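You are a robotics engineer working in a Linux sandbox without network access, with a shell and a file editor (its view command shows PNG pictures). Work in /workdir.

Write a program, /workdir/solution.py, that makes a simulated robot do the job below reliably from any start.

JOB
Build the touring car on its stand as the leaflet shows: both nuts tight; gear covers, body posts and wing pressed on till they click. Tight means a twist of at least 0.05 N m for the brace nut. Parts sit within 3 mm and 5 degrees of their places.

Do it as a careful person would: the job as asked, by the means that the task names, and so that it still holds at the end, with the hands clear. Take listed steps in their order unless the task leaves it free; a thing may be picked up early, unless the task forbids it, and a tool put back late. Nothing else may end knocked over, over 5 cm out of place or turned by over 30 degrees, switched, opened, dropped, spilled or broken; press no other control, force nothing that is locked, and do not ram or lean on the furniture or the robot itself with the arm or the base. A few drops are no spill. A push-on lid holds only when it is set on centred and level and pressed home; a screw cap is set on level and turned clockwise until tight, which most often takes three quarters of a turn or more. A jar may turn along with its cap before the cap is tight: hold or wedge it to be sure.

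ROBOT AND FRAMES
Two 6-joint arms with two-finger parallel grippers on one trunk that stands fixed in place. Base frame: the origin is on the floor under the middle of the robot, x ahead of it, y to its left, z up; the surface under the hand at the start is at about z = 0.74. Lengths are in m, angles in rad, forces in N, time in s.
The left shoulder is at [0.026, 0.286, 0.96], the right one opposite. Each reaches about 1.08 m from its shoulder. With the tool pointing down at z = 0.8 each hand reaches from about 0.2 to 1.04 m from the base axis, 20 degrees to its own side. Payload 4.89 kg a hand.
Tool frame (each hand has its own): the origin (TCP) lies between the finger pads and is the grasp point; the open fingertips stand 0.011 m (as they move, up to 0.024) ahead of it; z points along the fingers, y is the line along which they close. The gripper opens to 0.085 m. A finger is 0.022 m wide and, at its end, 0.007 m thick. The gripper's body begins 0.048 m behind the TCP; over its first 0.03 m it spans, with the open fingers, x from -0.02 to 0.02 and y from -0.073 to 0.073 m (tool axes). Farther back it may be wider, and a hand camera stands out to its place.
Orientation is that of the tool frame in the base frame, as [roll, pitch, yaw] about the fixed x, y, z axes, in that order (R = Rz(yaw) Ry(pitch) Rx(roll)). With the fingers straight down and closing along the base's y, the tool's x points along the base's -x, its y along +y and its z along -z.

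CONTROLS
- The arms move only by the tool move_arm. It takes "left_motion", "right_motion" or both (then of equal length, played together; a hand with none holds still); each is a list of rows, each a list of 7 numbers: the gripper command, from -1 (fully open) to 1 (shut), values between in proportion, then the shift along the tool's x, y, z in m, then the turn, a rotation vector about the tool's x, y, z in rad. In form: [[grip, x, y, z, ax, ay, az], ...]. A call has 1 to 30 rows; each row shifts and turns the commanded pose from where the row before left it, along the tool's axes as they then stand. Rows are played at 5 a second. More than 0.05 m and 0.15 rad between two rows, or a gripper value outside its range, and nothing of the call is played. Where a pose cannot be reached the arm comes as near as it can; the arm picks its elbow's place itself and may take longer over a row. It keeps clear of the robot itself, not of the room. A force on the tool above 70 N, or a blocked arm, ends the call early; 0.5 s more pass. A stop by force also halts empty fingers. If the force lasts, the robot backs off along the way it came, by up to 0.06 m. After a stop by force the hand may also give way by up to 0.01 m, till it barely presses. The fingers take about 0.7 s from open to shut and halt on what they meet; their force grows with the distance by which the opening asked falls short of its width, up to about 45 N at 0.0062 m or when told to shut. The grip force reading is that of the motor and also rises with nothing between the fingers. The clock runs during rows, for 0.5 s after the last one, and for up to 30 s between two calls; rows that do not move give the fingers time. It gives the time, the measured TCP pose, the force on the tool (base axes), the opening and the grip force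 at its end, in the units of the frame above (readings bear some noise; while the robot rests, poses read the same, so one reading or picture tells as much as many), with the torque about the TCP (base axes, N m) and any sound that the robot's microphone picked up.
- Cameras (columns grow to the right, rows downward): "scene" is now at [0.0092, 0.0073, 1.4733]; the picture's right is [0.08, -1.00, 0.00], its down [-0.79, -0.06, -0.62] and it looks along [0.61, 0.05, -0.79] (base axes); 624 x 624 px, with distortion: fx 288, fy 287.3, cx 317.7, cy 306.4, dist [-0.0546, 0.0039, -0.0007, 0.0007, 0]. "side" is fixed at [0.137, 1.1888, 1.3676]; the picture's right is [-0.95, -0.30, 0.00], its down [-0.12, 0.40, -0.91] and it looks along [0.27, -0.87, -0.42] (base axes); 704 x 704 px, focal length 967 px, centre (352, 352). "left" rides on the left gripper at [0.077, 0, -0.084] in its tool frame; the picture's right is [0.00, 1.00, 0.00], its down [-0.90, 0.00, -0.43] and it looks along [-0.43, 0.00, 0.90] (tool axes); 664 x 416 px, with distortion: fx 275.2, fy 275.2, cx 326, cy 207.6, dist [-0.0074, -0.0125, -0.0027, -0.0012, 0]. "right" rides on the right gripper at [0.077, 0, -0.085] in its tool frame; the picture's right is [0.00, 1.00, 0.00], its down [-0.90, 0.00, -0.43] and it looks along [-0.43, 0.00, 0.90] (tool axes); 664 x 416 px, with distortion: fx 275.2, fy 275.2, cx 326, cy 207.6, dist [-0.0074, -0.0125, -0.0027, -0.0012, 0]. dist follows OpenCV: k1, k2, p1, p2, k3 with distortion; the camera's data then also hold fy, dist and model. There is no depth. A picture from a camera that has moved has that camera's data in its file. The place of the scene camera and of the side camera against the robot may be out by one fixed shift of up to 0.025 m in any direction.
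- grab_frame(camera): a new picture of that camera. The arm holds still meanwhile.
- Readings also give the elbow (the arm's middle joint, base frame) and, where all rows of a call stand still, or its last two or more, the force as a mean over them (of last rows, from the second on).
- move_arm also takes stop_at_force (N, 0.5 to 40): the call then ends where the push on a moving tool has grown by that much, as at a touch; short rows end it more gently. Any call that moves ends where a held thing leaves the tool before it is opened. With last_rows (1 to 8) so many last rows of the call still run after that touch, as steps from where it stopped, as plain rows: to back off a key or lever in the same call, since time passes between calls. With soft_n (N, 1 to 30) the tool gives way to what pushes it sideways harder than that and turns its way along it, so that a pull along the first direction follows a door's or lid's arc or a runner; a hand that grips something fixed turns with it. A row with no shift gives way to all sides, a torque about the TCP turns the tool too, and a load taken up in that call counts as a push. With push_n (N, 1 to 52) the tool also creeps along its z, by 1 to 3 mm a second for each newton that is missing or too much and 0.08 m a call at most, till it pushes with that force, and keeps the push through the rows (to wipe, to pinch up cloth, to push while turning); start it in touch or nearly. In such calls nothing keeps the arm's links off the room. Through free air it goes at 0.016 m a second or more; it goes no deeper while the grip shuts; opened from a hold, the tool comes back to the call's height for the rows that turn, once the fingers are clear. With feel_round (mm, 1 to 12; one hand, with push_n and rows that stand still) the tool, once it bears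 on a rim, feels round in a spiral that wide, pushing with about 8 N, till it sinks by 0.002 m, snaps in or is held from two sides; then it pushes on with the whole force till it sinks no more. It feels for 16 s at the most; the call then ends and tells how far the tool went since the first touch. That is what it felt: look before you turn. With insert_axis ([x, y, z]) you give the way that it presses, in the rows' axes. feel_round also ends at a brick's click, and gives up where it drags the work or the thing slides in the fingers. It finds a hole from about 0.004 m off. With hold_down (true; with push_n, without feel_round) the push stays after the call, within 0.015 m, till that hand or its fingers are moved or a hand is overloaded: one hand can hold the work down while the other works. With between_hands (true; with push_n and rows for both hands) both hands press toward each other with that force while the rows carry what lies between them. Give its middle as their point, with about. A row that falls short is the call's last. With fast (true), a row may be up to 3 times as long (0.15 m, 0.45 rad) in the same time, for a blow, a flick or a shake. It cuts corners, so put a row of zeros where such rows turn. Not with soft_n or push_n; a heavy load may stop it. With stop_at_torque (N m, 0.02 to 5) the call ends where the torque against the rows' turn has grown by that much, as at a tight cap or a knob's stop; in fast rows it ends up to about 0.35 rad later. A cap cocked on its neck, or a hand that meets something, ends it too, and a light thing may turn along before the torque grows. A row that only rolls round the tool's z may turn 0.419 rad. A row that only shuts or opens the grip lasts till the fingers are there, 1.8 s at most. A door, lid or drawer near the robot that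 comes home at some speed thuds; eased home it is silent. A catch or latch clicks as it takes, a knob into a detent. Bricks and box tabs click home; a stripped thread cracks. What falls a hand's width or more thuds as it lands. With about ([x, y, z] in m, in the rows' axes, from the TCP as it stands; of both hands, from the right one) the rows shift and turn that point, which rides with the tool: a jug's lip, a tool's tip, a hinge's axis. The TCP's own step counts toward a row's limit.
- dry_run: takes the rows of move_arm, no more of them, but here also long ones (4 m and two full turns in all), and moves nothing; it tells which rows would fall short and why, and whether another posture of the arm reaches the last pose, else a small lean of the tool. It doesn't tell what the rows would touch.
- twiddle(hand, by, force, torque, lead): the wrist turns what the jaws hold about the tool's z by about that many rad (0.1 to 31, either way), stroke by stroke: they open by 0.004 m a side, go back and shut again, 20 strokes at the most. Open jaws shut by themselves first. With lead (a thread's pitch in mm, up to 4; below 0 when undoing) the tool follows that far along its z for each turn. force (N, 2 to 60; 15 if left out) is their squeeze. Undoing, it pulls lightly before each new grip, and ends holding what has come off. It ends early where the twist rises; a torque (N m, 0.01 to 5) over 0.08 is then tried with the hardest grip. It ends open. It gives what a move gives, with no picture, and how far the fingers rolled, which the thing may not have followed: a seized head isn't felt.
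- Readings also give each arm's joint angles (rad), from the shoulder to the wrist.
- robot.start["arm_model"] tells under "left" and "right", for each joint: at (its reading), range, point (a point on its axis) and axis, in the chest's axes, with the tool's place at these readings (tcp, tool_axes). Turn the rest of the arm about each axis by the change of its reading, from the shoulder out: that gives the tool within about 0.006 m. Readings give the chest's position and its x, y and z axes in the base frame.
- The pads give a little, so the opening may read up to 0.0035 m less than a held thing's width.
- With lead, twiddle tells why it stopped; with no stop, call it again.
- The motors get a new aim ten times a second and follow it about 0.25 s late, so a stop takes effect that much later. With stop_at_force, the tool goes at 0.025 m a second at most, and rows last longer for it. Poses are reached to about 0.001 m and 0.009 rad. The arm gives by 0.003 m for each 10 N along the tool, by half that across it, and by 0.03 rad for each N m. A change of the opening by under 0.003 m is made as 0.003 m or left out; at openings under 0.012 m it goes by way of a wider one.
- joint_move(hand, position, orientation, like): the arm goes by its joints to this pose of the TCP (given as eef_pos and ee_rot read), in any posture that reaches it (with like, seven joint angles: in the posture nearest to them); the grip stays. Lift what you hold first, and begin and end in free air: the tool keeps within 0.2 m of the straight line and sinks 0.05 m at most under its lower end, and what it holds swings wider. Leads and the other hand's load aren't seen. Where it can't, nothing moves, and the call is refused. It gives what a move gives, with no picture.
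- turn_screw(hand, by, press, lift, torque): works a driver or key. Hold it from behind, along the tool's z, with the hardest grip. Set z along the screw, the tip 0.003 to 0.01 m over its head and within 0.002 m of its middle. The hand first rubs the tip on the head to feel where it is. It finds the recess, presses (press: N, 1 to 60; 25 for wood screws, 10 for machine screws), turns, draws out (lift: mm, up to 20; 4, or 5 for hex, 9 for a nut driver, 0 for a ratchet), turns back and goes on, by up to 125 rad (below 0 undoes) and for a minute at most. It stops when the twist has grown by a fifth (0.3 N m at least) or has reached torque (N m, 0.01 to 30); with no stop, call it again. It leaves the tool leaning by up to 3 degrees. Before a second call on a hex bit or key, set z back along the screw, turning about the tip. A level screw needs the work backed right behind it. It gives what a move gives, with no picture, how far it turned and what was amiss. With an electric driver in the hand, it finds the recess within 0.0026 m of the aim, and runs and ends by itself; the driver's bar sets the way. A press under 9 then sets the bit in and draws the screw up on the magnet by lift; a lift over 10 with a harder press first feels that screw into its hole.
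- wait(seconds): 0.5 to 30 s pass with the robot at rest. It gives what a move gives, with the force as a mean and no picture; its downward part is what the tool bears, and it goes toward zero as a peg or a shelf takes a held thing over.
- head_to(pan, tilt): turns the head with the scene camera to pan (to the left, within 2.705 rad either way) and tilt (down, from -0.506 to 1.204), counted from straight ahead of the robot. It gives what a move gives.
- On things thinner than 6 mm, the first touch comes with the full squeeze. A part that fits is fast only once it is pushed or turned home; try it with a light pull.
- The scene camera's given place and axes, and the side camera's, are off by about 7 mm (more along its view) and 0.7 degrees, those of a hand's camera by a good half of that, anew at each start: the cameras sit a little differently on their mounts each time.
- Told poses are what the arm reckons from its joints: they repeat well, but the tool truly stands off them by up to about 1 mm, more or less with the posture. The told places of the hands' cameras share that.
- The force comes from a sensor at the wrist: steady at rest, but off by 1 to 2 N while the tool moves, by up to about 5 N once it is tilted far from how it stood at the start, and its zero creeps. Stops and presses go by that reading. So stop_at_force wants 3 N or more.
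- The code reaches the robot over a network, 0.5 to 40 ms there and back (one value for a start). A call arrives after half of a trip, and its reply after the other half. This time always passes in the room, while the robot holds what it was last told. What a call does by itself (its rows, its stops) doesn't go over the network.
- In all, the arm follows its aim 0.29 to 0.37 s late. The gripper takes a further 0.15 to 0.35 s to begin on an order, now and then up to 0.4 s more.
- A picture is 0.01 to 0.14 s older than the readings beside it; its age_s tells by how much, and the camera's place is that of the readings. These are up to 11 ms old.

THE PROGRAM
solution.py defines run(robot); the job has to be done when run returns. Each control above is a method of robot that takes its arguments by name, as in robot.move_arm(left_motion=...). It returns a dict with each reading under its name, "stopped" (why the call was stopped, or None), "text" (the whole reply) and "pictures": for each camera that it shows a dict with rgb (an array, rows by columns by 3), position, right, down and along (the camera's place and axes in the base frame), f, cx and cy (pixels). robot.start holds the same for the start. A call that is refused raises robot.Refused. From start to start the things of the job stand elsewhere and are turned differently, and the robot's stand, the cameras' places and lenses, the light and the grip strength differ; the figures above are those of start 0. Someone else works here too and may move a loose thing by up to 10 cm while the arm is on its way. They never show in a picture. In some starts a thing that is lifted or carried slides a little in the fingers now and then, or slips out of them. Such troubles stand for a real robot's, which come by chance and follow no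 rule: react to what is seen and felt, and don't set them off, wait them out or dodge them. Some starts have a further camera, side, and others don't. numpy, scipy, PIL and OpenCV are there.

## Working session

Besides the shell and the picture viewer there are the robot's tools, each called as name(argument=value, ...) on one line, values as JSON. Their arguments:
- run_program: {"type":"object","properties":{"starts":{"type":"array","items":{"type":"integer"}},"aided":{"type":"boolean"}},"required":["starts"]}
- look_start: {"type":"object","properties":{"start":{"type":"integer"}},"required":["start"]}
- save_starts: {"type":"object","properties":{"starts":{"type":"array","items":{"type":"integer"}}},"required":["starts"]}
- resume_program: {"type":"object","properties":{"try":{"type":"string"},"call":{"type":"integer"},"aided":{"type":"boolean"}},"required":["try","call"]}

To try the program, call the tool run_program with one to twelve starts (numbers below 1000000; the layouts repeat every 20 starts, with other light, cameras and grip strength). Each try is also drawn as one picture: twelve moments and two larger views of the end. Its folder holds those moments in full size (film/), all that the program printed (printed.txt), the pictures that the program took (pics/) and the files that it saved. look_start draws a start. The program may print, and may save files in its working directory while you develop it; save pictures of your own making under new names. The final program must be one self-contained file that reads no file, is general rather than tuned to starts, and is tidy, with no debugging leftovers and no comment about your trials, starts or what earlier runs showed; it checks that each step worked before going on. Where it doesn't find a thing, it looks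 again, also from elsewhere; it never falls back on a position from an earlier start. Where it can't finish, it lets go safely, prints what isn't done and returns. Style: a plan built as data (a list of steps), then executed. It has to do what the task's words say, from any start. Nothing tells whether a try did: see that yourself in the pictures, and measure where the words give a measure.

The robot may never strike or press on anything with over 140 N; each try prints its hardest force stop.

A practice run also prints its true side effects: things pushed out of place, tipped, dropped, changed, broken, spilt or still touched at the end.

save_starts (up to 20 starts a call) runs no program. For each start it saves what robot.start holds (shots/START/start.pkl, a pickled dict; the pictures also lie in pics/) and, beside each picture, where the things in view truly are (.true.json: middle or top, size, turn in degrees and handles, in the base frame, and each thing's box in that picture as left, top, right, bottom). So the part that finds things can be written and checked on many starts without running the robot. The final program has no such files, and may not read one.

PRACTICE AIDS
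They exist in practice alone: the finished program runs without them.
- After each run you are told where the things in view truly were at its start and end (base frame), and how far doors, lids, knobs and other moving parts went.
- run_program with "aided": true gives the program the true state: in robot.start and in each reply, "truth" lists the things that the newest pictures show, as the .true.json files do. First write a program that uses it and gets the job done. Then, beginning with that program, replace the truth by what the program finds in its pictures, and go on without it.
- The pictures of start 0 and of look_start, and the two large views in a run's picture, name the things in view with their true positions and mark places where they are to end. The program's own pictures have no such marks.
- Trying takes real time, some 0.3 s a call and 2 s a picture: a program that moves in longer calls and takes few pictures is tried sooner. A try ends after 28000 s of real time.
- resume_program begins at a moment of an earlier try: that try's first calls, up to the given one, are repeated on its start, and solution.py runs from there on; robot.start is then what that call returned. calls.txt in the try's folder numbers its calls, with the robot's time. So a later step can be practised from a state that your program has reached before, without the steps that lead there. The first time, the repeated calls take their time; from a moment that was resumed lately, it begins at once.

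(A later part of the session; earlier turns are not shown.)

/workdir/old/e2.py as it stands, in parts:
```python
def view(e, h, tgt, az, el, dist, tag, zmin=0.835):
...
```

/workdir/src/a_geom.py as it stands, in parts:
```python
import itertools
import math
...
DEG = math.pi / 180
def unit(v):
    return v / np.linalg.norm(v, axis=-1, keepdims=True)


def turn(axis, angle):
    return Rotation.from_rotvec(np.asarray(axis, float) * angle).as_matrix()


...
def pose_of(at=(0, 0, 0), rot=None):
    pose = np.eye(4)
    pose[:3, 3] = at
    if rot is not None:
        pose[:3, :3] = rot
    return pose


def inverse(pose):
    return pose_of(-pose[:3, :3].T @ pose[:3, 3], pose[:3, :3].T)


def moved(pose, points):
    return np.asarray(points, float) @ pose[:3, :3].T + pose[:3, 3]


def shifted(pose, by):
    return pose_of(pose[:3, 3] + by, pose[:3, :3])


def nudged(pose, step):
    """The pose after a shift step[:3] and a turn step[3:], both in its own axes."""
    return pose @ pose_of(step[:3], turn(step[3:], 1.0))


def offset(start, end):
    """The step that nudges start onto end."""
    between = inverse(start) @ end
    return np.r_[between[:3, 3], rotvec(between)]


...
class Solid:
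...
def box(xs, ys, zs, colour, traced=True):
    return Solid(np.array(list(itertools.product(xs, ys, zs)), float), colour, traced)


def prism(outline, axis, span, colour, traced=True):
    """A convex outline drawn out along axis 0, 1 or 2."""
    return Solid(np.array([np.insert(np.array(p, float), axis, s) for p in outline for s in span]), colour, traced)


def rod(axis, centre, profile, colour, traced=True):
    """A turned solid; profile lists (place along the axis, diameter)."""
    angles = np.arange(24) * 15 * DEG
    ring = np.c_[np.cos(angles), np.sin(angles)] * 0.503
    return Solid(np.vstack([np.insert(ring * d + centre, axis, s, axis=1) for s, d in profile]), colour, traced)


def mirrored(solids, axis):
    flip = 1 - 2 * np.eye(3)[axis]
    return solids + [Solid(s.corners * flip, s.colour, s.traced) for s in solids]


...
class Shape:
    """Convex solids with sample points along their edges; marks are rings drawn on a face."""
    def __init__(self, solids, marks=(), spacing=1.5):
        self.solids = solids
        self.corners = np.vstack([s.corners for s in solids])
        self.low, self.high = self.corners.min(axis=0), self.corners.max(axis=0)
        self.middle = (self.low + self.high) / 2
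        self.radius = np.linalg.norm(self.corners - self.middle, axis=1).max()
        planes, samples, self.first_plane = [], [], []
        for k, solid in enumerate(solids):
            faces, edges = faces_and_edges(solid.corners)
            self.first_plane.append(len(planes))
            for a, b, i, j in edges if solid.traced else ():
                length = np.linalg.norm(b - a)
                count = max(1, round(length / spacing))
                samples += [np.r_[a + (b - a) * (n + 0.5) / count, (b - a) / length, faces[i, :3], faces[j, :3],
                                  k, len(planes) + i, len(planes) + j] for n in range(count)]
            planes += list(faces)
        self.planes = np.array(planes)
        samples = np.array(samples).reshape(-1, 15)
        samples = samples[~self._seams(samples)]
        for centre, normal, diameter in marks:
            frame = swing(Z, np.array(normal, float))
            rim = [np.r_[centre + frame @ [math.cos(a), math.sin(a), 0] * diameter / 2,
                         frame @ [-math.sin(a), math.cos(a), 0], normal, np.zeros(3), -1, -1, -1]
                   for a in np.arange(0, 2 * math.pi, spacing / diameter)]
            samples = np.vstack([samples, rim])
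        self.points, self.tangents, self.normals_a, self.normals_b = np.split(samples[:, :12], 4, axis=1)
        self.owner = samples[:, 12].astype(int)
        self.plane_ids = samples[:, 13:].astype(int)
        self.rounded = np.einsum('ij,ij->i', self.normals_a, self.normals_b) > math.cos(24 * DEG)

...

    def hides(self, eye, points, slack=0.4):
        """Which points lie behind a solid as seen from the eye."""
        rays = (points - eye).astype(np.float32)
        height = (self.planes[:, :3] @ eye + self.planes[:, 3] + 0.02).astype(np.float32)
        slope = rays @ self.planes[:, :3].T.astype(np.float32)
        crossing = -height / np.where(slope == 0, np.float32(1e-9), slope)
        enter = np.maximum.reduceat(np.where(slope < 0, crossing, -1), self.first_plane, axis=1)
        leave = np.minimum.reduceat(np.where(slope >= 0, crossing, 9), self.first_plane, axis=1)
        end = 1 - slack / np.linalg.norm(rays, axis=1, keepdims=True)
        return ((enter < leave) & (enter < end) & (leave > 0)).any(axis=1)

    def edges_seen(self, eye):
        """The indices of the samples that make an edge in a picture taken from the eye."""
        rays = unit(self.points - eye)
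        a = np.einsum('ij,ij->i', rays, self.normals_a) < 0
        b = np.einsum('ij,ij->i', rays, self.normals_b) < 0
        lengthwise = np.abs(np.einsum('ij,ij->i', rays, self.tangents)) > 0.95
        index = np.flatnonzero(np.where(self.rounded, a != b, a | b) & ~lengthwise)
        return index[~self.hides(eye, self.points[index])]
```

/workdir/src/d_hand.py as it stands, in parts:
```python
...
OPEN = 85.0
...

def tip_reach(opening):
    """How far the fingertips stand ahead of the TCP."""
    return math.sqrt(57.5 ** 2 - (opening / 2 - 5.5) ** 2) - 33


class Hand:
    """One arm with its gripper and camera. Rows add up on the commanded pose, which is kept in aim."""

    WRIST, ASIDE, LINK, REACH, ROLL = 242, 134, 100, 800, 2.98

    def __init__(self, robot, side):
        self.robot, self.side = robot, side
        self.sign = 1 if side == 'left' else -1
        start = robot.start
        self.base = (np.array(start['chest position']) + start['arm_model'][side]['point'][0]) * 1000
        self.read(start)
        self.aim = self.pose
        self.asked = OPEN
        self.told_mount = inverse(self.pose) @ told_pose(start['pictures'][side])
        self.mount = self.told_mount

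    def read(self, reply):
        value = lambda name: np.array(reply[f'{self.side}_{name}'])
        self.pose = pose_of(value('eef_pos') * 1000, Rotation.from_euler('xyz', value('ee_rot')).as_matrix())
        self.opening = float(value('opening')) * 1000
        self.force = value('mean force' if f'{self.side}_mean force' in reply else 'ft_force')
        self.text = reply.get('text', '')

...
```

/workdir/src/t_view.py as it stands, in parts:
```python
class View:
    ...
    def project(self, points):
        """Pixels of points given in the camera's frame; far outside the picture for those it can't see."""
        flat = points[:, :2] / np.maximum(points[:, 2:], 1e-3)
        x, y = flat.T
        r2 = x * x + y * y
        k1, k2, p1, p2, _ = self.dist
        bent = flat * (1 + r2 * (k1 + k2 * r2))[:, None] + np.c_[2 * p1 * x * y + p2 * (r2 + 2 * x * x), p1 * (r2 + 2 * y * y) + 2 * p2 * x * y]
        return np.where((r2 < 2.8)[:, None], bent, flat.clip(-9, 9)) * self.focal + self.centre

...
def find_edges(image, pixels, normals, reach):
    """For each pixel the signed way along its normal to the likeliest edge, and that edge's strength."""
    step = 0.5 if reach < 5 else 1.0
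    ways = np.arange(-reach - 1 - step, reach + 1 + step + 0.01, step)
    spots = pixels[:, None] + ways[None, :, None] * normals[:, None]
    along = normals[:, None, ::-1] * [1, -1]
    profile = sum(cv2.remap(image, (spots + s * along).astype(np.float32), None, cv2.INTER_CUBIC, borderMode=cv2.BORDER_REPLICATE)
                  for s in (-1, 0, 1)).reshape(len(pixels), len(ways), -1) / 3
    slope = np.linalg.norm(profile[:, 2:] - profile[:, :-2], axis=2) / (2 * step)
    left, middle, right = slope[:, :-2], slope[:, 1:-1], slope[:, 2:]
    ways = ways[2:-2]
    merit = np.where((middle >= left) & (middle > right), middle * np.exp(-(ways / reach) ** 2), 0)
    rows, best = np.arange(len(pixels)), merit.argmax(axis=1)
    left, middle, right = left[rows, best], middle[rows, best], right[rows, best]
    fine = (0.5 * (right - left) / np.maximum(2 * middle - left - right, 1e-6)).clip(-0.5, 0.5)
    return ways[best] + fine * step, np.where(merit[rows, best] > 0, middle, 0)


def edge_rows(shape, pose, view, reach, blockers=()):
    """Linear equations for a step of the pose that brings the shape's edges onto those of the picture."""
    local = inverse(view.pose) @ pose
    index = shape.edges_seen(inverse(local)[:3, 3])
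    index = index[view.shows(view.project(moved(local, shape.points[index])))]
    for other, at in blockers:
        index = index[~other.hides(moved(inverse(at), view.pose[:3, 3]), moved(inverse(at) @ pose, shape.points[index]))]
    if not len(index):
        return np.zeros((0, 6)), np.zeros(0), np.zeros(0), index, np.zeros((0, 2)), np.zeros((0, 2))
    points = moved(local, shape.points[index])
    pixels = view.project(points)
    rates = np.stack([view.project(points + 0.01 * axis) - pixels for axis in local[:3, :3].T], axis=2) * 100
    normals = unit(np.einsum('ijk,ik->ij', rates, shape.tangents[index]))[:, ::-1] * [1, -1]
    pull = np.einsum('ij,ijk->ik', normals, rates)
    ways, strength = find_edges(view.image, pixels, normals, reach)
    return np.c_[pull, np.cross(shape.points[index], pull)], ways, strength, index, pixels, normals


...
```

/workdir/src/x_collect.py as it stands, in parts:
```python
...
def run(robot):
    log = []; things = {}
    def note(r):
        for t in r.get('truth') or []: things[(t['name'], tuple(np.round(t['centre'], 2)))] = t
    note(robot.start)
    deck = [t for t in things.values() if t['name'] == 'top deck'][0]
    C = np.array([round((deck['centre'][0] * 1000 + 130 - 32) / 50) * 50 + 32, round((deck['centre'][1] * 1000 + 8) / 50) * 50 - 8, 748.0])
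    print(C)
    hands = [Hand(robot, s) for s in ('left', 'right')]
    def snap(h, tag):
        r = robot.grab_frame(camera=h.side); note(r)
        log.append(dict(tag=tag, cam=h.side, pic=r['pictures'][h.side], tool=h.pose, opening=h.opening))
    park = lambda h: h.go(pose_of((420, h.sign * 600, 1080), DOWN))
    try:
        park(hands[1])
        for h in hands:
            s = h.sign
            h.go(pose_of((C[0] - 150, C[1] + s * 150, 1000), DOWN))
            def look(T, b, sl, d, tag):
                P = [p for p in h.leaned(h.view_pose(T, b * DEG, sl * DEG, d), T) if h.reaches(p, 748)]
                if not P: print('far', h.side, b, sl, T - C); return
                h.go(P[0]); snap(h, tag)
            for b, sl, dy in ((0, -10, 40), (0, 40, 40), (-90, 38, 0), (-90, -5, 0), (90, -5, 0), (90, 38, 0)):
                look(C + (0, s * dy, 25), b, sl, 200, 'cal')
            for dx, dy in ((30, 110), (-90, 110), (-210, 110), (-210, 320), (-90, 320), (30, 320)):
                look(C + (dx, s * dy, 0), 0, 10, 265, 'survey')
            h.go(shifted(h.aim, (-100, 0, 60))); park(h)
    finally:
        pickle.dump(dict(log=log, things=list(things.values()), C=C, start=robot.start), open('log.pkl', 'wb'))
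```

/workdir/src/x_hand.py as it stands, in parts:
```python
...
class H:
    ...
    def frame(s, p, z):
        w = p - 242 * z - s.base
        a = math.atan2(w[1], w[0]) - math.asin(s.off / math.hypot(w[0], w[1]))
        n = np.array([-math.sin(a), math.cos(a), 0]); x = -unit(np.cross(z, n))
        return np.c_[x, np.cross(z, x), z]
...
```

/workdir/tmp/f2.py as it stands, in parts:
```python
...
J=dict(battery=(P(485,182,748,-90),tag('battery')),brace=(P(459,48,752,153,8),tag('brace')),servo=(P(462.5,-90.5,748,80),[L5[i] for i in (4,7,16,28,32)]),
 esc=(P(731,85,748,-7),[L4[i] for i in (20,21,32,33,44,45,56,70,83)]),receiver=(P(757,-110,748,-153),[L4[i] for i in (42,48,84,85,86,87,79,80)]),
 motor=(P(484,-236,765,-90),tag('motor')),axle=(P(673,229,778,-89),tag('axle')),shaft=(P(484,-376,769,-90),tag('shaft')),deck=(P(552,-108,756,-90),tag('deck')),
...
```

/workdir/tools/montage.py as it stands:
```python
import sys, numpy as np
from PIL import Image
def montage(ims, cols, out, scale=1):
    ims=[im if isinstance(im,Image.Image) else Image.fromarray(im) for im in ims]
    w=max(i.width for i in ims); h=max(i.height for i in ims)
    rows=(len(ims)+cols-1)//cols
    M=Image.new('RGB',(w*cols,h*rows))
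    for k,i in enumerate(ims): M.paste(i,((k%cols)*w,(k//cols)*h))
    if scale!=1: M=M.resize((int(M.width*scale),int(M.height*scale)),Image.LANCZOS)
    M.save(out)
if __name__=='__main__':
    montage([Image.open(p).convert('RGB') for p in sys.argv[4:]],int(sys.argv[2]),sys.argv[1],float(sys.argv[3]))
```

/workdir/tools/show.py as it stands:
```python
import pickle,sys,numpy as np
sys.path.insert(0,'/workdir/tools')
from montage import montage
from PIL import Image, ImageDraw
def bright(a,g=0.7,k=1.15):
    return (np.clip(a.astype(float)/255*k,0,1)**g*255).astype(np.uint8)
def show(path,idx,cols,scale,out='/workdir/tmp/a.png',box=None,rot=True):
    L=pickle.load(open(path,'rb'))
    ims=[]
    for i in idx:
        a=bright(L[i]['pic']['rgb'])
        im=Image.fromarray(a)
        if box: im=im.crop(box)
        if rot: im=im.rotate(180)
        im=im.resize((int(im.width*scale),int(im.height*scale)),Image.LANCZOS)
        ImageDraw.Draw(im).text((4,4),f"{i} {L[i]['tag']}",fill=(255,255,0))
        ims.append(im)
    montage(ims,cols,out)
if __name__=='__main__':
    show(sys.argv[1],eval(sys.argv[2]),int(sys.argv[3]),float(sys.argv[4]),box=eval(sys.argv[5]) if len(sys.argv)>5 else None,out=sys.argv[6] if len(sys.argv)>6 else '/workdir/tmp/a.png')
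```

View /workdir/tmp/a.png

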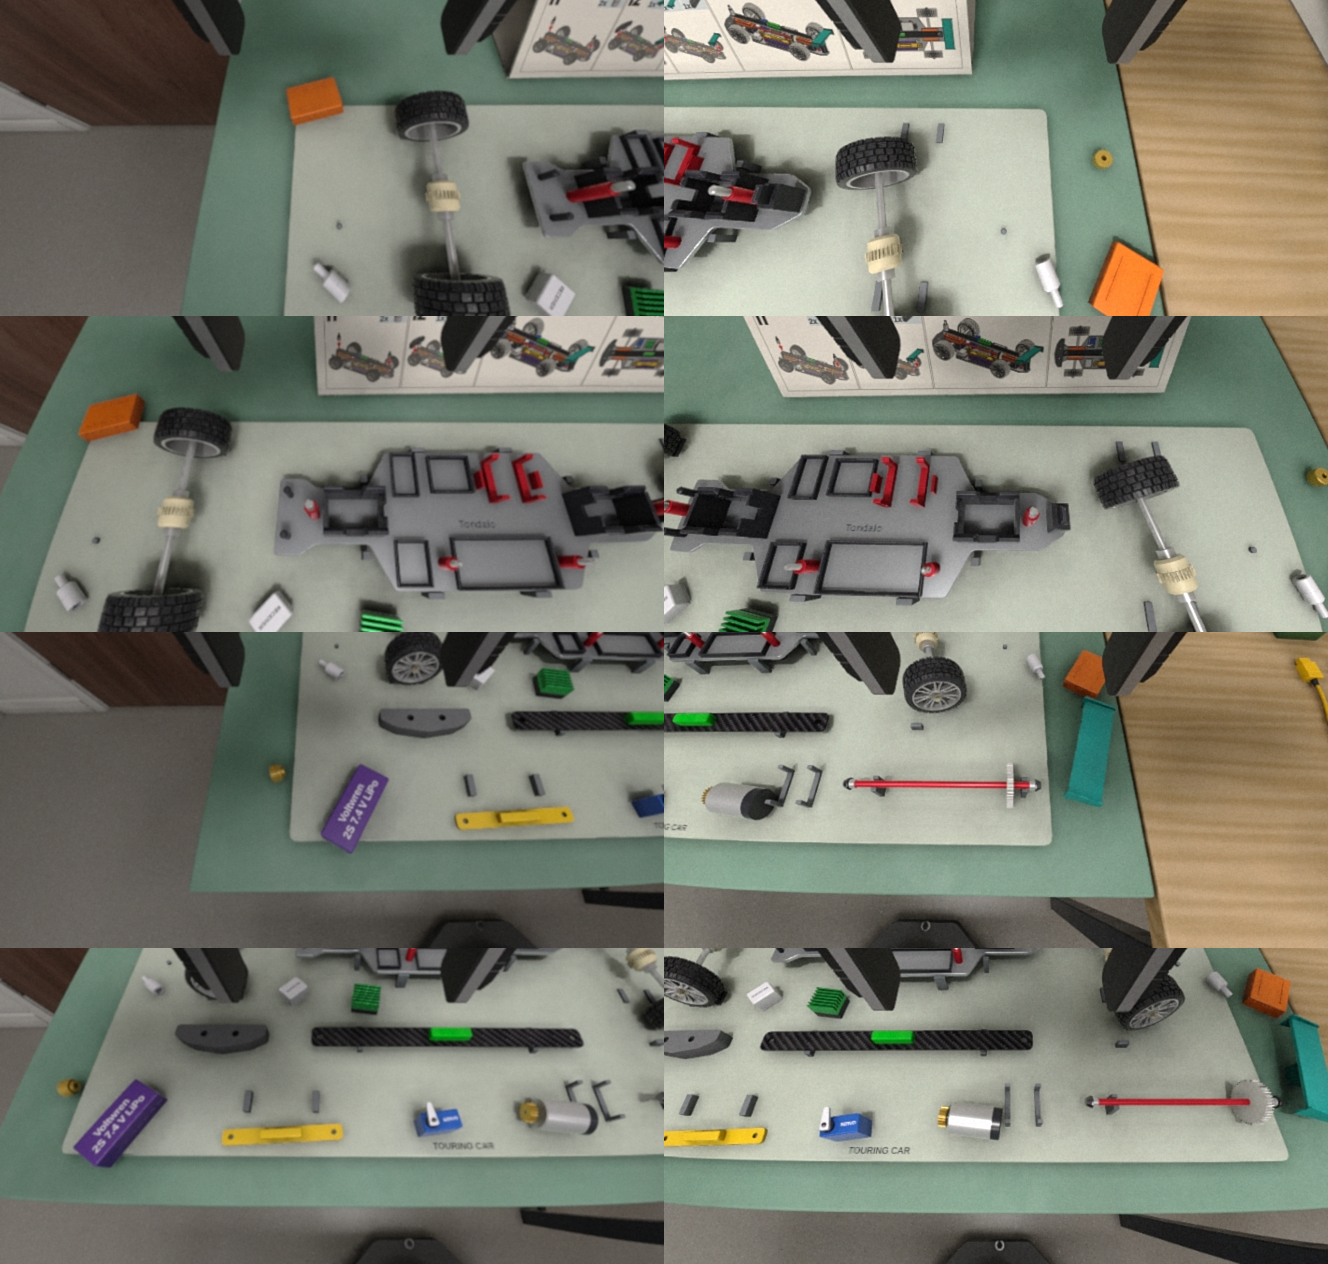

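```bash
cd /workdir; mv src/t_*.py src/x_hand.py old/; cat > src/b_shapes.py <<'E'
# ---------------------------------------------------------------------------
# The kit. The car's frame lies on the mat under the chassis: x to the rear, z up.
# ---------------------------------------------------------------------------

PLATE = 22.0


def rounded(a, b, corner):
    return [(sx * (a - dx), sy * (b - dy)) for sx in (-1, 1) for sy in (-1, 1) for dx, dy in ((0, corner), (corner, 0))]


def block(a, b, top, colour, chamfer=1.5):
    """A box with a chamfer round its foot."""
    levels = ((chamfer, 0), (0, chamfer), (0, top))
    return Solid(np.array([(sx * (a - c), sy * (b - c), z) for sx in (-1, 1) for sy in (-1, 1) for c, z in levels]), colour)


def tray(x, y, length, width):
    section = ((0, 0), (0, 4.5), (1.5, 6), (2.4, 6), (2.4, 0))
    wall = lambda centre, half, side: [(centre + side * (half + out), PLATE + up) for out, up in section]
    a, b = length / 2, width / 2
    return ([prism(wall(y, b, side), 0, (x - a - 2.4, x + a + 2.4), 'black') for side in (-1, 1)]
            + [prism(wall(x, a, side), 1, (y - b, y + b), 'black') for side in (-1, 1)])


def chassis_shape():
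    plate = [prism(outline, 2, (19, PLATE), 'plate') for outline in (
        [(sx * x, sy * y) for sx in (-1, 1) for sy in (-1, 1) for x, y in ((71, 54), (88, 22))],
        [(x, s * 22) for s in (-1, 1) for x in (-130, -88)],
        [(x, s * y) for s in (-1, 1) for x, y in ((-130, 22), (-142, 30), (-160, 30))],
        [(x, s * y) for s in (-1, 1) for x, y in ((88, 22), (140, 22), (160, 10))])]
    gearbox = mirrored([box((77, 93.5), (12.6, 17), (PLATE, 51.2), 'black'),
                        box((93.5, 106.5), (12.6, 17), (PLATE, 35.5), 'black'),
                        box((106.5, 123), (12.6, 17), (PLATE, 51.2), 'black'),
                        box((77, 80.5), (4.5, 12.6), (PLATE, 51.2), 'black')], 1)
    gearbox += [box((77, 80.5), (-4.5, 4.5), (PLATE, 37), 'black'),
                box((119.5, 123), (-12.6, 12.6), (PLATE, 51.2), 'black'),
                rod(2, (131, 0), [(PLATE, 8.6), (61.5, 8.6)], 'red'),
                rod(2, (131, 0), [(61.5, 5.5), (74.5, 5.5)], 'steel')]
    studs = [solid for x in (-32, 60) for solid in (rod(2, (x, -35), [(PLATE, 8.8), (40.5, 8.8)], 'red'),
                                                    rod(2, (x, -35), [(40.5, 4), (53, 4)], 'steel'))]
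    cradle = [box((x - 2.8, x + 2.8), ys, (PLATE, top), 'red') for x in (16, 44)
              for ys, top in (((9.1, 12.6), 44), ((12.6, 41.6), 27.5), ((41.6, 45.1), 44))]
    cradle += [box(xs, (20.1, 34.1), (PLATE, 33), 'red') for xs in ((4.5, 7.5), (52.5, 55.5))]
    ends = mirrored([rod(2, (-151.5, 16), [(PLATE, 5.6), (40, 5.6)], 'black')], 1)
    ends += [box((146.5, 157.5), (-9, 9), (PLATE, 51), 'black'), box((149.7, 154.3), (-5.7, 5.7), (51, 62), 'black')]
    trays = tray(14, -35, 73.2, 31.2) + tray(-56, -35, 21.2, 27.2) + tray(-55.3, 33, 16.4, 33.2) + tray(-16.5, 33, 31.2, 27.2)
    return Shape(plate + mirrored(gearbox, 0) + studs + cradle + ends + trays, spacing=2)


def holes(places, faces, diameter):
    return [((*place, z), normal, diameter) for place in places for z, normal in zip(faces, (-Z, Z))]


SHAPES = dict(
    chassis=chassis_shape(),
    battery=Shape([block(36, 15, 19, 'purple')]),
    brace=Shape([prism(rounded(54, 7, 1.5), 2, (0, 4), 'yellow'), box((-18, 18), (-4, 4), (4, 12), 'yellow')],
                holes([(-46, 0), (46, 0)], (0, 4), 5)),
    nut=Shape([rod(2, (0, 0), [(0, 10), (3, 10)], 'brass'), rod(2, (0, 0), [(3, 16), (13, 16)], 'brass')],
              holes([(0, 0)], (0, 13), 4.2), spacing=1),
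    control=Shape([box((-15, 15), (-13, 13), (0, 8), 'black'), box((-15, 15), (-13, 13), (8, 20), 'green')]),
    servo=Shape([box((-7.5, 7.5), (-16, 16), (0, 27), 'blue'), rod(2, (0, -10), [(27, 11), (30, 11)], 'black'),
                 prism([(4, -14), (4, -6), (-15, -8), (-15, -12)], 2, (30, 32.5), 'white')]),
    receiver=Shape([block(10, 13, 16, 'white')]),
    motor=Shape([rod(0, (0, 0), [(-22, 28), (-15, 28)], 'black'), rod(0, (0, 0), [(-15, 28), (22, 28)], 'steel'),
                 rod(0, (0, 0), [(22, 3), (26, 3)], 'steel'), rod(0, (0, 0), [(26, 17.5), (32, 17.5)], 'brass')]),
    axle=Shape([rod(1, (0, 0), [(-3, 25.5), (3, 25.5)], 'cream')]
               + mirrored([rod(1, (0, 0), [(3, 22), (9.5, 22), (11, 19.5)], 'cream'),
                           rod(1, (0, 0), [(11, 12), (17, 12)], 'steel'), rod(1, (0, 0), [(17, 6), (58, 6)], 'steel'),
                           rod(1, (0, 0), [(58, 54), (61, 60), (79, 60), (82, 54)], 'black')], 1),
               [((0, s * y, 0), (0, s * out, 0), 46) for s in (-1, 1) for y, out in ((58, -1), (82, 1))]),
    shaft=Shape([rod(0, (0, 0), [(-76, 6), (56, 6)], 'red'), rod(0, (0, 0), [(56, 36.5), (62, 36.5)], 'white'),
                 rod(0, (0, 0), [(62, 6), (76, 6)], 'red')]
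                + mirrored([rod(0, (0, 0), [(76, 8), (81, 8)], 'steel'),
                            rod(0, (0, 0), [(81, 10.5), (82, 10.5), (86, 6)], 'grey')], 0)),
    cover=Shape([box((-26, 26), (-20, 20), (10, 12.5), 'orange')]
                + mirrored([box((-26, 26), (17.5, 20), (0, 10), 'orange')], 1)
                + mirrored([box((23.5, 26), (-17.5, 17.5), (0, 10), 'orange')], 0)),
    deck=Shape([prism(rounded(140, 11, 3), 2, (0, 3), 'black'), box((-20, 20), (-5, 5), (3, 13), 'green')],
               holes([(-131, 0), (131, 0)], (0, 3), 6.5), spacing=2),
    post=Shape([rod(2, (0, 0), [(0, 13), (19, 13), (20, 11)], 'white'), rod(2, (0, 0), [(20, 6.4), (32, 5.2)], 'white')],
               [((0, 0, 0), -Z, 7)], spacing=1),
    wing=Shape([box((-6, 7), (-9.3, 9.3), (0, 21), 'teal'),
                prism([(-9, 21), (-9, 27.5), (21, 33), (21, 29)], 1, (-48, 48), 'teal')]
               + mirrored([prism([(-10, 19), (-10, 29.3), (22.5, 36.5), (22.5, 19)], 1, (48, 50), 'teal')], 1)),
    bumper=Shape([prism([(-16.2, 0)] + [(x, s * y) for s in (-1, 1) for x, y in
                                        ((-12.6, 27), (-3, 44), (0, 46), (8.5, 46), (11, 43.5))], 2, (0, 16), 'grey')],
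                 holes([(0, -16), (0, 16)], (0, 16), 7)),
)


def tip_reach(opening):
    """How far the fingertips stand ahead of the TCP."""
    return math.sqrt(57.5 ** 2 - (opening / 2 - 5.5) ** 2) - 33


@functools.cache
def gripper_shape(opening):
    """Fingers and palm in the tool's frame."""
    tip, pad = tip_reach(opening), opening / 2
    finger = [box((-11, 11), (pad, pad + 7.5), (tip - 37.5, tip), 'black'),
              prism([(pad + 7.5, tip - 6), (pad + 13, tip - 6), (pad + 32, tip - 43), (pad + 7.5, tip - 43)],
                    0, (-8, 8), 'black'),
              prism([(pad, tip - 37.5), (pad + 32, tip - 41), (pad + 32, tip - 55), (42, -75), (0, -75), (0, -48)],
                    0, (-20, 20), 'black')]
    return Shape(mirrored(finger, 1), spacing=3)


WRIST_SHAPE = Shape([rod(2, (0, 0), [(-150, 90), (-104, 80), (-70, 76)], 'black'),
                     rod(2, (0, 0), [(-300, 100), (-150, 90)], 'black'),
                     box((-57, 100), (-15, 15), (-121, -84), 'black')], spacing=8)
E
python3 - <<'E'
s=open('/workdir/src/a_geom.py').read().replace('import itertools','import functools\nimport itertools')
open('/workdir/src/a_geom.py','w').write(s)
s=open('/workdir/src/d_hand.py').read()
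a=s.index('def tip_reach'); b=s.index('class Hand')
open('/workdir/src/d_hand.py','w').write(s[:a]+s[b:])
E
cat > src/c_view.py <<'E'
# ---------------------------------------------------------------------------
# Pictures, and fitting a shape to the edges in them
# ---------------------------------------------------------------------------

def told_pose(picture):
    u, _, vt = np.linalg.svd(np.array([picture['right'], picture['down'], picture['along']]).T)
    return pose_of(np.array(picture['position']) * 1000, u @ vt)


class View:
    """A picture of a hand's camera; clear marks the pixels that the fingers leave free."""

    def __init__(self, picture, hand):
        self.hand, self.rgb = hand, np.asarray(picture['rgb'], np.uint8)
        self.focal = np.array([picture['f'], picture.get('fy', picture['f'])])
        self.centre = np.array([picture['cx'], picture['cy']])
        self.dist = np.array(picture.get('dist', np.zeros(5)), float)
        self.tool = told_pose(picture) @ inverse(hand.told_mount)
        self.size = np.array(self.rgb.shape[1::-1])
        fingers = np.zeros(self.rgb.shape[:2], np.uint8)
        for solid in gripper_shape(round(np.clip(hand.opening, 0, OPEN))).solids:
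            fill(fingers, self.project(moved(inverse(hand.mount), solid.corners)), 1)
        margin = 5 if hand.calibrated else 41
        self.clear = cv2.dilate(fingers, np.ones((margin, margin), np.uint8)) == 0

    @property
    def pose(self):
        return self.tool @ self.hand.mount

    def project(self, points):
        """Pixels of points given in the camera's frame; far outside the picture for those it can't see."""
        flat = points[:, :2] / np.maximum(points[:, 2:], 1e-3)
        x, y = flat.T
        r2 = x * x + y * y
        k1, k2, p1, p2, _ = self.dist
        skew = np.stack([2 * p1 * x * y + p2 * (r2 + 2 * x * x), p1 * (r2 + 2 * y * y) + 2 * p2 * x * y], axis=1)
        bent = flat * (1 + r2 * (k1 + k2 * r2))[:, None] + skew
        return np.where((r2 < 2.8)[:, None], bent, flat.clip(-9, 9)) * self.focal + self.centre

    def pixels(self, points):
        return self.project(moved(inverse(self.pose), points))

    def shows(self, pixels, margin=3):
        inside = ((pixels >= margin) & (pixels < self.size - 1 - margin)).all(axis=1)
        column, row = np.rint(pixels[inside]).astype(int).T
        inside[inside] = self.clear[row, column]
        return inside


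def fill(canvas, pixels, value):
    cv2.fillConvexPoly(canvas, cv2.convexHull((pixels * 16).astype(np.int32)), value, cv2.LINE_8, 4)


def find_edges(image, pixels, normals, reach):
    """For each pixel the signed way along its normal to the likeliest edge, and that edge's strength."""
    step = 0.5 if reach < 5 else 1.0
    ways = np.arange(-reach - 1 - step, reach + 1 + step + 0.01, step)
    spots = pixels[:, None] + ways[None, :, None] * normals[:, None]
    along = normals[:, None, ::-1] * [1, -1]
    profile = sum(cv2.remap(image, (spots + s * along).astype(np.float32), None, cv2.INTER_CUBIC,
                            borderMode=cv2.BORDER_REPLICATE).astype(np.float32) for s in (-1, 0, 1)) / 3
    slope = np.linalg.norm(profile[:, 2:] - profile[:, :-2], axis=2) / (2 * step)
    left, middle, right = slope[:, :-2], slope[:, 1:-1], slope[:, 2:]
    ways = ways[2:-2]
    merit = np.where((middle >= left) & (middle > right), middle * np.exp(-(ways / reach) ** 2), 0)
    rows, best = np.arange(len(pixels)), merit.argmax(axis=1)
    left, middle, right = left[rows, best], middle[rows, best], right[rows, best]
    fine = (0.5 * (right - left) / np.maximum(2 * middle - left - right, 1e-6)).clip(-0.5, 0.5)
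    return ways[best] + fine * step, np.where(merit[rows, best] > 0, middle, 0)


def edges_in_view(shape, pose, view, others):
    """The shape's edge samples that the view shows, given other shapes at their poses."""
    eye = view.pose[:3, 3]
    index = shape.edges_seen(moved(inverse(pose), eye))
    index = index[view.shows(view.pixels(moved(pose, shape.points[index])))]
    for other, at in others:
        to_other = inverse(at)
        index = index[~other.hides(moved(to_other, eye), moved(to_other @ pose, shape.points[index]))]
    return index


def edge_rows(shape, pose, view, index, reach):
    """Linear equations for a step of the pose that brings these edge samples onto the picture's edges."""
    local = inverse(view.pose) @ pose
    points = moved(local, shape.points[index])
    pixels = view.project(points)
    rates = np.stack([view.project(points + 0.01 * axis) - pixels for axis in local[:3, :3].T], axis=2) * 100
    normals = unit(np.einsum('ijk,ik->ij', rates, shape.tangents[index]))[:, ::-1] * [1, -1]
    pull = np.einsum('ij,ijk->ik', normals, rates)
    return np.c_[pull, np.cross(shape.points[index], pull)], *find_edges(view.rgb, pixels, normals, reach)


def fit(shape, pose, views, spread, others=(), reaches=(4, 3, 2, 1.5, 1.5)):
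    """The pose that matches the pictures' edges, held to the given one by the spread of its six freedoms,
    and how well each edge sample agrees (0 to 1)."""
    start, prior = pose, np.diag(1 / np.square(spread))
    for turn_number, reach in enumerate(reaches):
        if turn_number % 2 == 0:
            seen = [(view, edges_in_view(shape, pose, view, others)) for view in views]
        found = [edge_rows(shape, pose, view, index, reach) for view, index in seen if len(index)]
        if not found:
            return start, np.zeros(1)
        rows, ways, strength = map(np.concatenate, zip(*found))
        step = np.zeros(6)
        for scale in (0.8, 0.5, 0.35, 0.3):
            miss = (ways - rows @ step) / max(scale * reach, 0.7)
            weight = strength ** 2 / (strength ** 2 + 64) / (1 + miss ** 2) ** 2
            step = np.linalg.solve(rows.T @ (rows * weight[:, None]) + prior,
                                   rows.T @ (weight * ways) + prior @ offset(pose, start))
        pose = nudged(pose, step)
    return pose, weight
E
cat > tools/dev.py <<'E'
import sys,pickle,time
sys.path.insert(0,'/workdir/tools')
import numpy as np
from PIL import Image, ImageDraw
from montage import montage
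from show import bright
np.set_printoptions(precision=2,suppress=True,linewidth=170)
G={}
def loadsrc(*names):
    global G
    G=sys._getframe(1).f_globals
    for n in names: exec(compile(open(f'/workdir/src/{n}.py').read(),n,'exec'),G)
def overlay(view,items,scale=3,box=None,rot=True,col=(0,255,255),text=None):
    g=G
    im=Image.fromarray(bright(np.where(view.clear[...,None],view.rgb,view.rgb//2+np.array([40,0,0],np.uint8)))); im=im.resize((int(im.width*scale),int(im.height*scale)),Image.BICUBIC); d=ImageDraw.Draw(im); allp=[]
    for shape,pose in items:
        local=g['inverse'](view.pose)@pose
        idx=shape.edges_seen(g['inverse'](local)[:3,3]); px=view.project(g['moved'](local,shape.points[idx])); allp.append(px)
        for u,v in (px+0.5)*scale: d.point([u,v],fill=col) if scale<2.5 else d.rectangle([u-0.7,v-0.7,u+0.2,v+0.2],fill=col)
    if isinstance(box,(int,float)):
        p=allp[0]; c=(p.min(0)+p.max(0))/2; box=(c[0]-box,c[1]-box*.8,c[0]+box,c[1]+box*.8)
    if box is not None: im=im.crop([int(b*scale) for b in box])
    im=im.rotate(180) if rot else im
    if text: ImageDraw.Draw(im).text((3,3),text,fill=(255,255,0))
    return im
NAMES={'battery brace':'brace','body post':'post','brace nut':'nut','drive battery':'battery','drive motor':'motor','drive shaft':'shaft','foam bumper':'bumper','gear cover':'cover','receiver':'receiver','speed control':'control','steering servo':'servo','top deck':'deck','wheel axle':'axle'}
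def load(k,mounts=None):
    D=pickle.load(open(f'/workdir/data/s{k}.pkl','rb'))
    class R: start=D['start']
    hands={s:G['Hand'](R,s) for s in('left','right')}
    for s,h in hands.items():
        h.calibrated=False
        if mounts is not None: h.mount=mounts[k][s]; h.calibrated=True
    V=[]
    for r in D['log']:
        v=G['View'](r['pic'],hands[r['cam']]); v.tag=r['tag']; V.append(v)
    return D,hands,V
E
cat > tmp/cal0.py <<'E'
import sys; sys.path.insert(0,'/workdir/tools')
from dev import *
t=time.time(); loadsrc('a_geom','b_shapes','d_hand','c_view'); print('load',time.time()-t)
ch=SHAPES['chassis']; print(len(ch.points),len(ch.planes))
M={}
for k in range(20):
    D,hands,V=load(k); M[k]={}
    car=pose_of(D['C'],turn(Z,-90*DEG))
    for s,h in hands.items():
        vs=[v for v in V if v.hand is h and v.tag=='cal']+[v for v in V if v.hand is h and v.tag=='survey'][:1]
        x=np.zeros(12)
        for rnd in range(3):
            loc=[];sc=[]
            c0=nudged(car,x[6:])
            for v in vs:
                best=None
                for d in ([np.zeros(3)] if rnd else [np.array([a,b,0.]) for a in(-4,0,4) for b in (-4,0,4)]):
                    p,w=fit(ch,shifted(c0,d),[v],(5,5,5,.02,.02,.02),reaches=(8,6,4,3,2) if rnd==0 else (3,2,1.5,1.5))
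                    if best is None or w.mean()>best[1]: best=(p,w.mean())
                loc.append(inverse(v.pose)@best[0]); sc.append(best[1])
            def res(x):
                m=nudged(h.told_mount,x[:6]); c=nudged(car,x[6:])
                return np.concatenate([offset(l,inverse(v.tool@m)@c)/[.4,.4,.4,.002,.002,.002] for l,v in zip(loc,vs)]+[x/np.array([5,5,5,.01,.01,.01,9,9,9,.02,.02,.02])])
            r=least_squares(res,x,loss='soft_l1',x_scale=[1,1,1,.005,.005,.005]*2); x=r.x
            h.mount=nudged(h.told_mount,x[:6])
        f=r.fun[:-12].reshape(-1,6)
        print(k,s[0],'m',x[:3],x[3:6]/DEG,'car',x[6:9],x[9:]/DEG,'rms',np.sqrt((f[:,:3]**2).mean())*.4,np.sqrt((f[:,3:]**2).mean())*.002/DEG,'sc',np.array(sc).round(2),flush=True) if 0 else print(k,s[0],x[:3],x[3:6]/DEG,'car',x[6:9],x[9:]/DEG,'rms %.2f %.2f sc %.2f'%(np.sqrt((f[:,:3]**2).mean())*.4,np.sqrt((f[:,3:]**2).mean())*.002/DEG,min(sc)),flush=True)
        M[k][s]=h.mount; M[k][s+'car']=nudged(car,x[6:])
pickle.dump(M,open('/workdir/data/mounts.pkl','wb'))
E
time OMP_NUM_THREADS=1 timeout 570 python3 tmp/cal0.py
```

```text
load 3.891209363937378
7136 584
0 l [-2.24  0.26  1.25] [ 0.31 -0.2  -0.01] car [-0.89 -0.66  0.72] [ 0.03  0.15 -0.11] rms 0.35 0.16 sc 0.33
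0 r [ 1.35 -0.    1.07] [ 0.43  0.08 -0.02] car [-0.32 -0.08  0.55] [-0.01  0.09 -0.28] rms 0.30 0.16 sc 0.44
1 l [ 0.78 -1.58  3.04] [ 0.05  0.12 -0.2 ] car [-1.12 -0.51  0.15] [-0.07  0.1   0.16] rms 0.14 0.07 sc 0.50
1 r [ 1.92  0.1  -4.07] [-0.02  0.23  0.63] car [-0.58 -0.43  0.27] [-0.12  0.22 -0.13] rms 0.25 0.12 sc 0.41
2 l [ 1.95 -0.29  2.03] [0.25 0.08 0.12] car [0.58 0.32 1.36] [ 0.07  0.07 -0.02] rms 0.36 0.10 sc 0.38
2 r [-1.18  3.65  5.92] [ 0.34  0.43 -0.33] car [-0.19 -0.13  0.36] [0.06 0.03 0.04] rms 0.31 0.16 sc 0.45
3 l [ 1.36 -0.92 -4.94] [ 0.28 -0.3   0.09] car [0.4  0.21 0.52] [-0.01  0.03  0.44] rms 0.31 0.09 sc 0.37
3 r [ 2.72 -0.07 -9.23] [ 0.23  0.06 -0.32] car [-0.5   0.42 -0.21] [ 0.16  0.19 -0.14] rms 0.24 0.11 sc 0.50
4 l [-1.59  4.5   1.73] [ 0.24 -0.14 -0.18] car [-1.3   0.67  0.57] [ 0.04  0.18 -0.06] rms 0.40 0.14 sc 0.35
4 r [-0.44 -1.76  3.32] [-0.36 -0.17  0.17] car [-0.29  0.51 -0.23] [-0.02  0.18 -0.2 ] rms 0.35 0.13 sc 0.40
5 l [0.15 4.92 4.05] [-0.19  0.03  0.14] car [-1.13 -0.58  0.01] [-0.04  0.11 -0.  ] rms 0.29 0.10 sc 0.46
5 r [ 3.7  -1.26 10.34] [0.49 0.14 0.08] car [-0.43  0.17  0.63] [-0.01  0.24 -0.19] rms 0.24 0.13 sc 0.46
6 l [ 3.45 -0.    5.19] [0.01 0.2  0.1 ] car [0.98 0.58 0.17] [ 0.01 -0.12  0.04] rms 0.37 0.06 sc 0.48
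6 r [-4.17  2.89  2.92] [ 0.12 -0.38  0.  ] car [-0.57  0.47  0.16] [ 0.07  0.08 -0.03] rms 0.21 0.15 sc 0.48
7 l [ 1.78  2.03 -2.66] [0.08 0.07 0.52] car [-0.92 -0.49 -0.24] [-0.16  0.41  0.12] rms 0.27 0.16 sc 0.37
7 r [-0.59 -0.97  3.09] [-0.37 -0.17  0.67] car [-0.99  0.39  1.18] [ 0.12  0.27 -0.07] rms 0.26 0.13 sc 0.41
8 l [ 0.7   3.13 -2.42] [-0.27  0.07  0.09] car [-0.56 -1.27 -0.14] [-0.08  0.13  0.05] rms 0.32 0.10 sc 0.47
8 r [-1.75  1.31 -1.47] [0.16 0.06 0.05] car [ 0.16  0.36 -0.32] [0.23 0.17 0.11] rms 0.23 0.12 sc 0.49
9 l [-1.58  1.09 -1.12] [-0.13  0.    0.23] car [0.65 1.04 0.66] [ 0.05 -0.11  0.3 ] rms 0.18 0.11 sc 0.46
9 r [ 3.72 -1.64  0.97] [-0.03 -0.18  0.  ] car [-0.27 -0.18 -0.87] [-0.04  0.08 -0.09] rms 0.14 0.10 sc 0.48
10 l [-0.65 -1.14 -5.84] [0.02 0.06 0.05] car [-0.9   0.06  0.66] [-0.04  0.09  0.18] rms 0.31 0.14 sc 0.49
10 r [ 0.37 -0.67 -0.77] [ 0.35 -0.15  0.09] car [-0.34 -0.14  0.17] [ 0.02  0.14 -0.17] rms 0.29 0.14 sc 0.46
11 l [-1.21  0.5  -1.62] [ 0.1   0.17 -0.15] car [ 0.13 -0.18  0.23] [-0.05  0.04  0.09] rms 0.44 0.18 sc 0.41
11 r [-6.54 -0.48 -7.84] [ 0.67  0.03 -0.15] car [-0.66 -0.24  0.02] [-0.    0.24 -0.22] rms 0.21 0.11 sc 0.50
12 l [-1.73 -0.45 -0.37] [-0.33  0.22  0.02] car [-0.46  0.45  0.25] [-0.    0.07 -0.08] rms 0.33 0.17 sc 0.44
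12 r [ 1.35  0.64 -6.73] [ 0.15 -0.05  0.11] car [-0.04 -0.13  0.13] [ 0.13  0.1  -0.21] rms 0.39 0.15 sc 0.48
13 l [-5.71 -0.34  3.62] [ 0.18 -0.11  0.23] car [ 0.2  -0.86  0.74] [-0.01  0.08 -0.07] rms 0.46 0.19 sc 0.36
13 r [-0.8  -0.22 -0.07] [ 0.29 -0.11 -0.06] car [-0.47  0.24  0.2 ] [ 0.12  0.22 -0.24] rms 0.33 0.15 sc 0.45
14 l [-2.57  0.55  7.19] [0.24 0.26 0.36] car [-1.46  0.92  0.23] [-0.    0.14  0.03] rms 0.31 0.16 sc 0.48
14 r [ 3.18 -1.23 -4.82] [-0.27 -0.33  0.39] car [-0.3   0.14  0.34] [ 0.07  0.21 -0.31] rms 0.28 0.13 sc 0.48
15 l [ 0.63 -0.23 13.59] [-0.1   0.15  0.11] car [ 0.55 -0.43  0.23] [-0.03  0.11  0.09] rms 0.23 0.13 sc 0.47
15 r [-4.12 -0.78 -6.19] [-0.05 -0.17 -0.25] car [-0.16 -0.26  0.08] [ 0.    0.13 -0.24] rms 0.27 0.13 sc 0.50
16 l [2.76 2.46 4.41] [0.38 0.27 0.47] car [0.67 0.28 0.42] [ 0.04 -0.01 -0.01] rms 0.27 0.14 sc 0.50
16 r [-1.77 -1.88 -2.92] [ 0.33 -0.17  0.38] car [ 0.29  0.52 -0.51] [ 0.16  0.12 -0.24] rms 0.30 0.13 sc 0.50
17 l [2.06 4.5  1.95] [ 0.02 -0.37 -0.04] car [-0.22 -0.54  0.33] [ 0.02  0.07 -0.04] rms 0.28 0.13 sc 0.49
17 r [1.75 1.93 2.73] [-0.17 -0.05  0.06] car [-0.37  0.35 -0.31] [ 0.05  0.18 -0.22] rms 0.25 0.11 sc 0.50
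18 l [ 1.14  2.59 -8.74] [ 0.26 -0.17  0.41] car [-0.19  0.41  0.64] [ 0.08  0.14 -0.07] rms 0.38 0.15 sc 0.42
18 r [ 1.85  3.49 -5.27] [ 0.51 -0.31  0.48] car [-0.35  0.72  0.36] [ 0.06  0.25 -0.43] rms 0.36 0.14 sc 0.42
19 l [-1.66  1.64 -1.9 ] [0.25 0.12 0.06] car [-1.56 -0.63  0.7 ] [-0.08  0.23  0.01] rms 0.44 0.18 sc 0.45
19 r [-0.29  3.22  5.02] [ 0.32 -0.24  0.28] car [-0.94 -1.04  0.33] [ 0.03  0.2  -0.17] rms 0.27 0.12 sc 0.50
real	9m7.595s
user	8m52.160s
sys	0m15.009s
```

```bash
cd /workdir; python3 - <<'E'
s=open('src/a_geom.py').read()
a=s.index('    def hides(self'); b=s.index('    def edges_seen')
s=s[:a]+'''    def hides(self, eye, points, slack=0.4):
        """Which points lie behind a solid as seen from the eye."""
        rays, to_solids = points - eye, self.centres - eye
        lengths = np.linalg.norm(rays, axis=1)
        cones = np.sqrt(np.maximum(np.sum(to_solids ** 2, axis=1) - self.radii ** 2, 0))
        passing = to_solids @ rays.T >= np.where(cones > 0, cones, -np.inf)[:, None] * lengths
        hidden = np.zeros(len(points), bool)
        for k in np.flatnonzero(passing.any(axis=1)):
            index, planes = np.flatnonzero(passing[k] & ~hidden), self.faces[k]
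            slope = planes[:, :3] @ rays[index].T + 1e-12
            crossing = -(planes[:, :3] @ eye + planes[:, 3] + 0.02)[:, None] / slope
            enter, leave = np.where(slope < 0, crossing, 0).max(axis=0), np.where(slope > 0, crossing, 9).min(axis=0)
            hidden[index] = (enter < leave) & (enter < 1 - slack / lengths[index])
        return hidden

'''+s[b:]
s=s.replace('''        self.planes = np.array(planes)
''','''        self.planes = np.array(planes)
        self.faces = np.split(self.planes, self.first_plane[1:])
        self.centres = np.array([s.corners.mean(axis=0) for s in solids])
        self.radii = np.array([np.linalg.norm(s.corners - c, axis=1).max() for s, c in zip(solids, self.centres)])
''')
s=s.replace('''            samples += [np.r_[a + (b - a) * (n + 0.5) / count, (b - a) / length, faces[i, :3], faces[j, :3],
                                  k, len(planes) + i, len(planes) + j] for n in range(count)]''','XX')
a=s.index('                samples += [np.r_[a +'); b=s.index('            planes += list(faces)')
s=s[:a]+'''                shared = [*(b - a) / length, *faces[i, :3], *faces[j, :3], k, len(planes) + i, len(planes) + j]
                samples += [[*point, *shared] for point in a + np.outer((np.arange(count) + 0.5) / count, b - a)]
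'''+s[b:]
s=s.replace('''    angles = np.arange(24) * 15 * DEG
    ring = np.c_[np.cos(angles), np.sin(angles)] * 0.503
''','''    sides = 24 if max(d for _, d in profile) > 9 else 16
    angles = np.arange(sides) * 2 * math.pi / sides
    ring = np.c_[np.cos(angles), np.sin(angles)] / (1 + math.cos(math.pi / sides))
''')
open('src/a_geom.py','w').write(s)
E
cat > tmp/t1.py <<'E'
import sys; sys.path.insert(0,'/workdir/tools')
from dev import *
t=time.time(); loadsrc('a_geom','b_shapes','d_hand','c_view'); print('load',time.time()-t)
M=pickle.load(open('data/mounts.pkl','rb'))
D,hands,V=load(2,M); ch=SHAPES['chassis']
t=time.time(); p,w=fit(ch,M[2]['leftcar'],V[:1],(5,5,5,.02,.02,.02)); print(time.time()-t,len(w),w.mean())
t=time.time(); i=edges_in_view(ch,p,V[0],()); print(time.time()-t)
t=time.time(); edge_rows(ch,p,V[0],i,3); print(time.time()-t)
V=[v for v in V if v.hand.side=='right']
montage([overlay(V[i],[(ch,M[2]['rightcar'])],2,box=(0,0,664,330)) for i in (0,1)],1,'tmp/a.png')
E
OMP_NUM_THREADS=1 python3 tmp/t1.py
```

```text
load 3.295710325241089
0.2748894691467285 2863 0.41848420087807636
0.05613899230957031
0.020556211471557617Traceback (most recent call last):
  File "<stdin>", line 27, in <module>
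ValueError: substring not found
```

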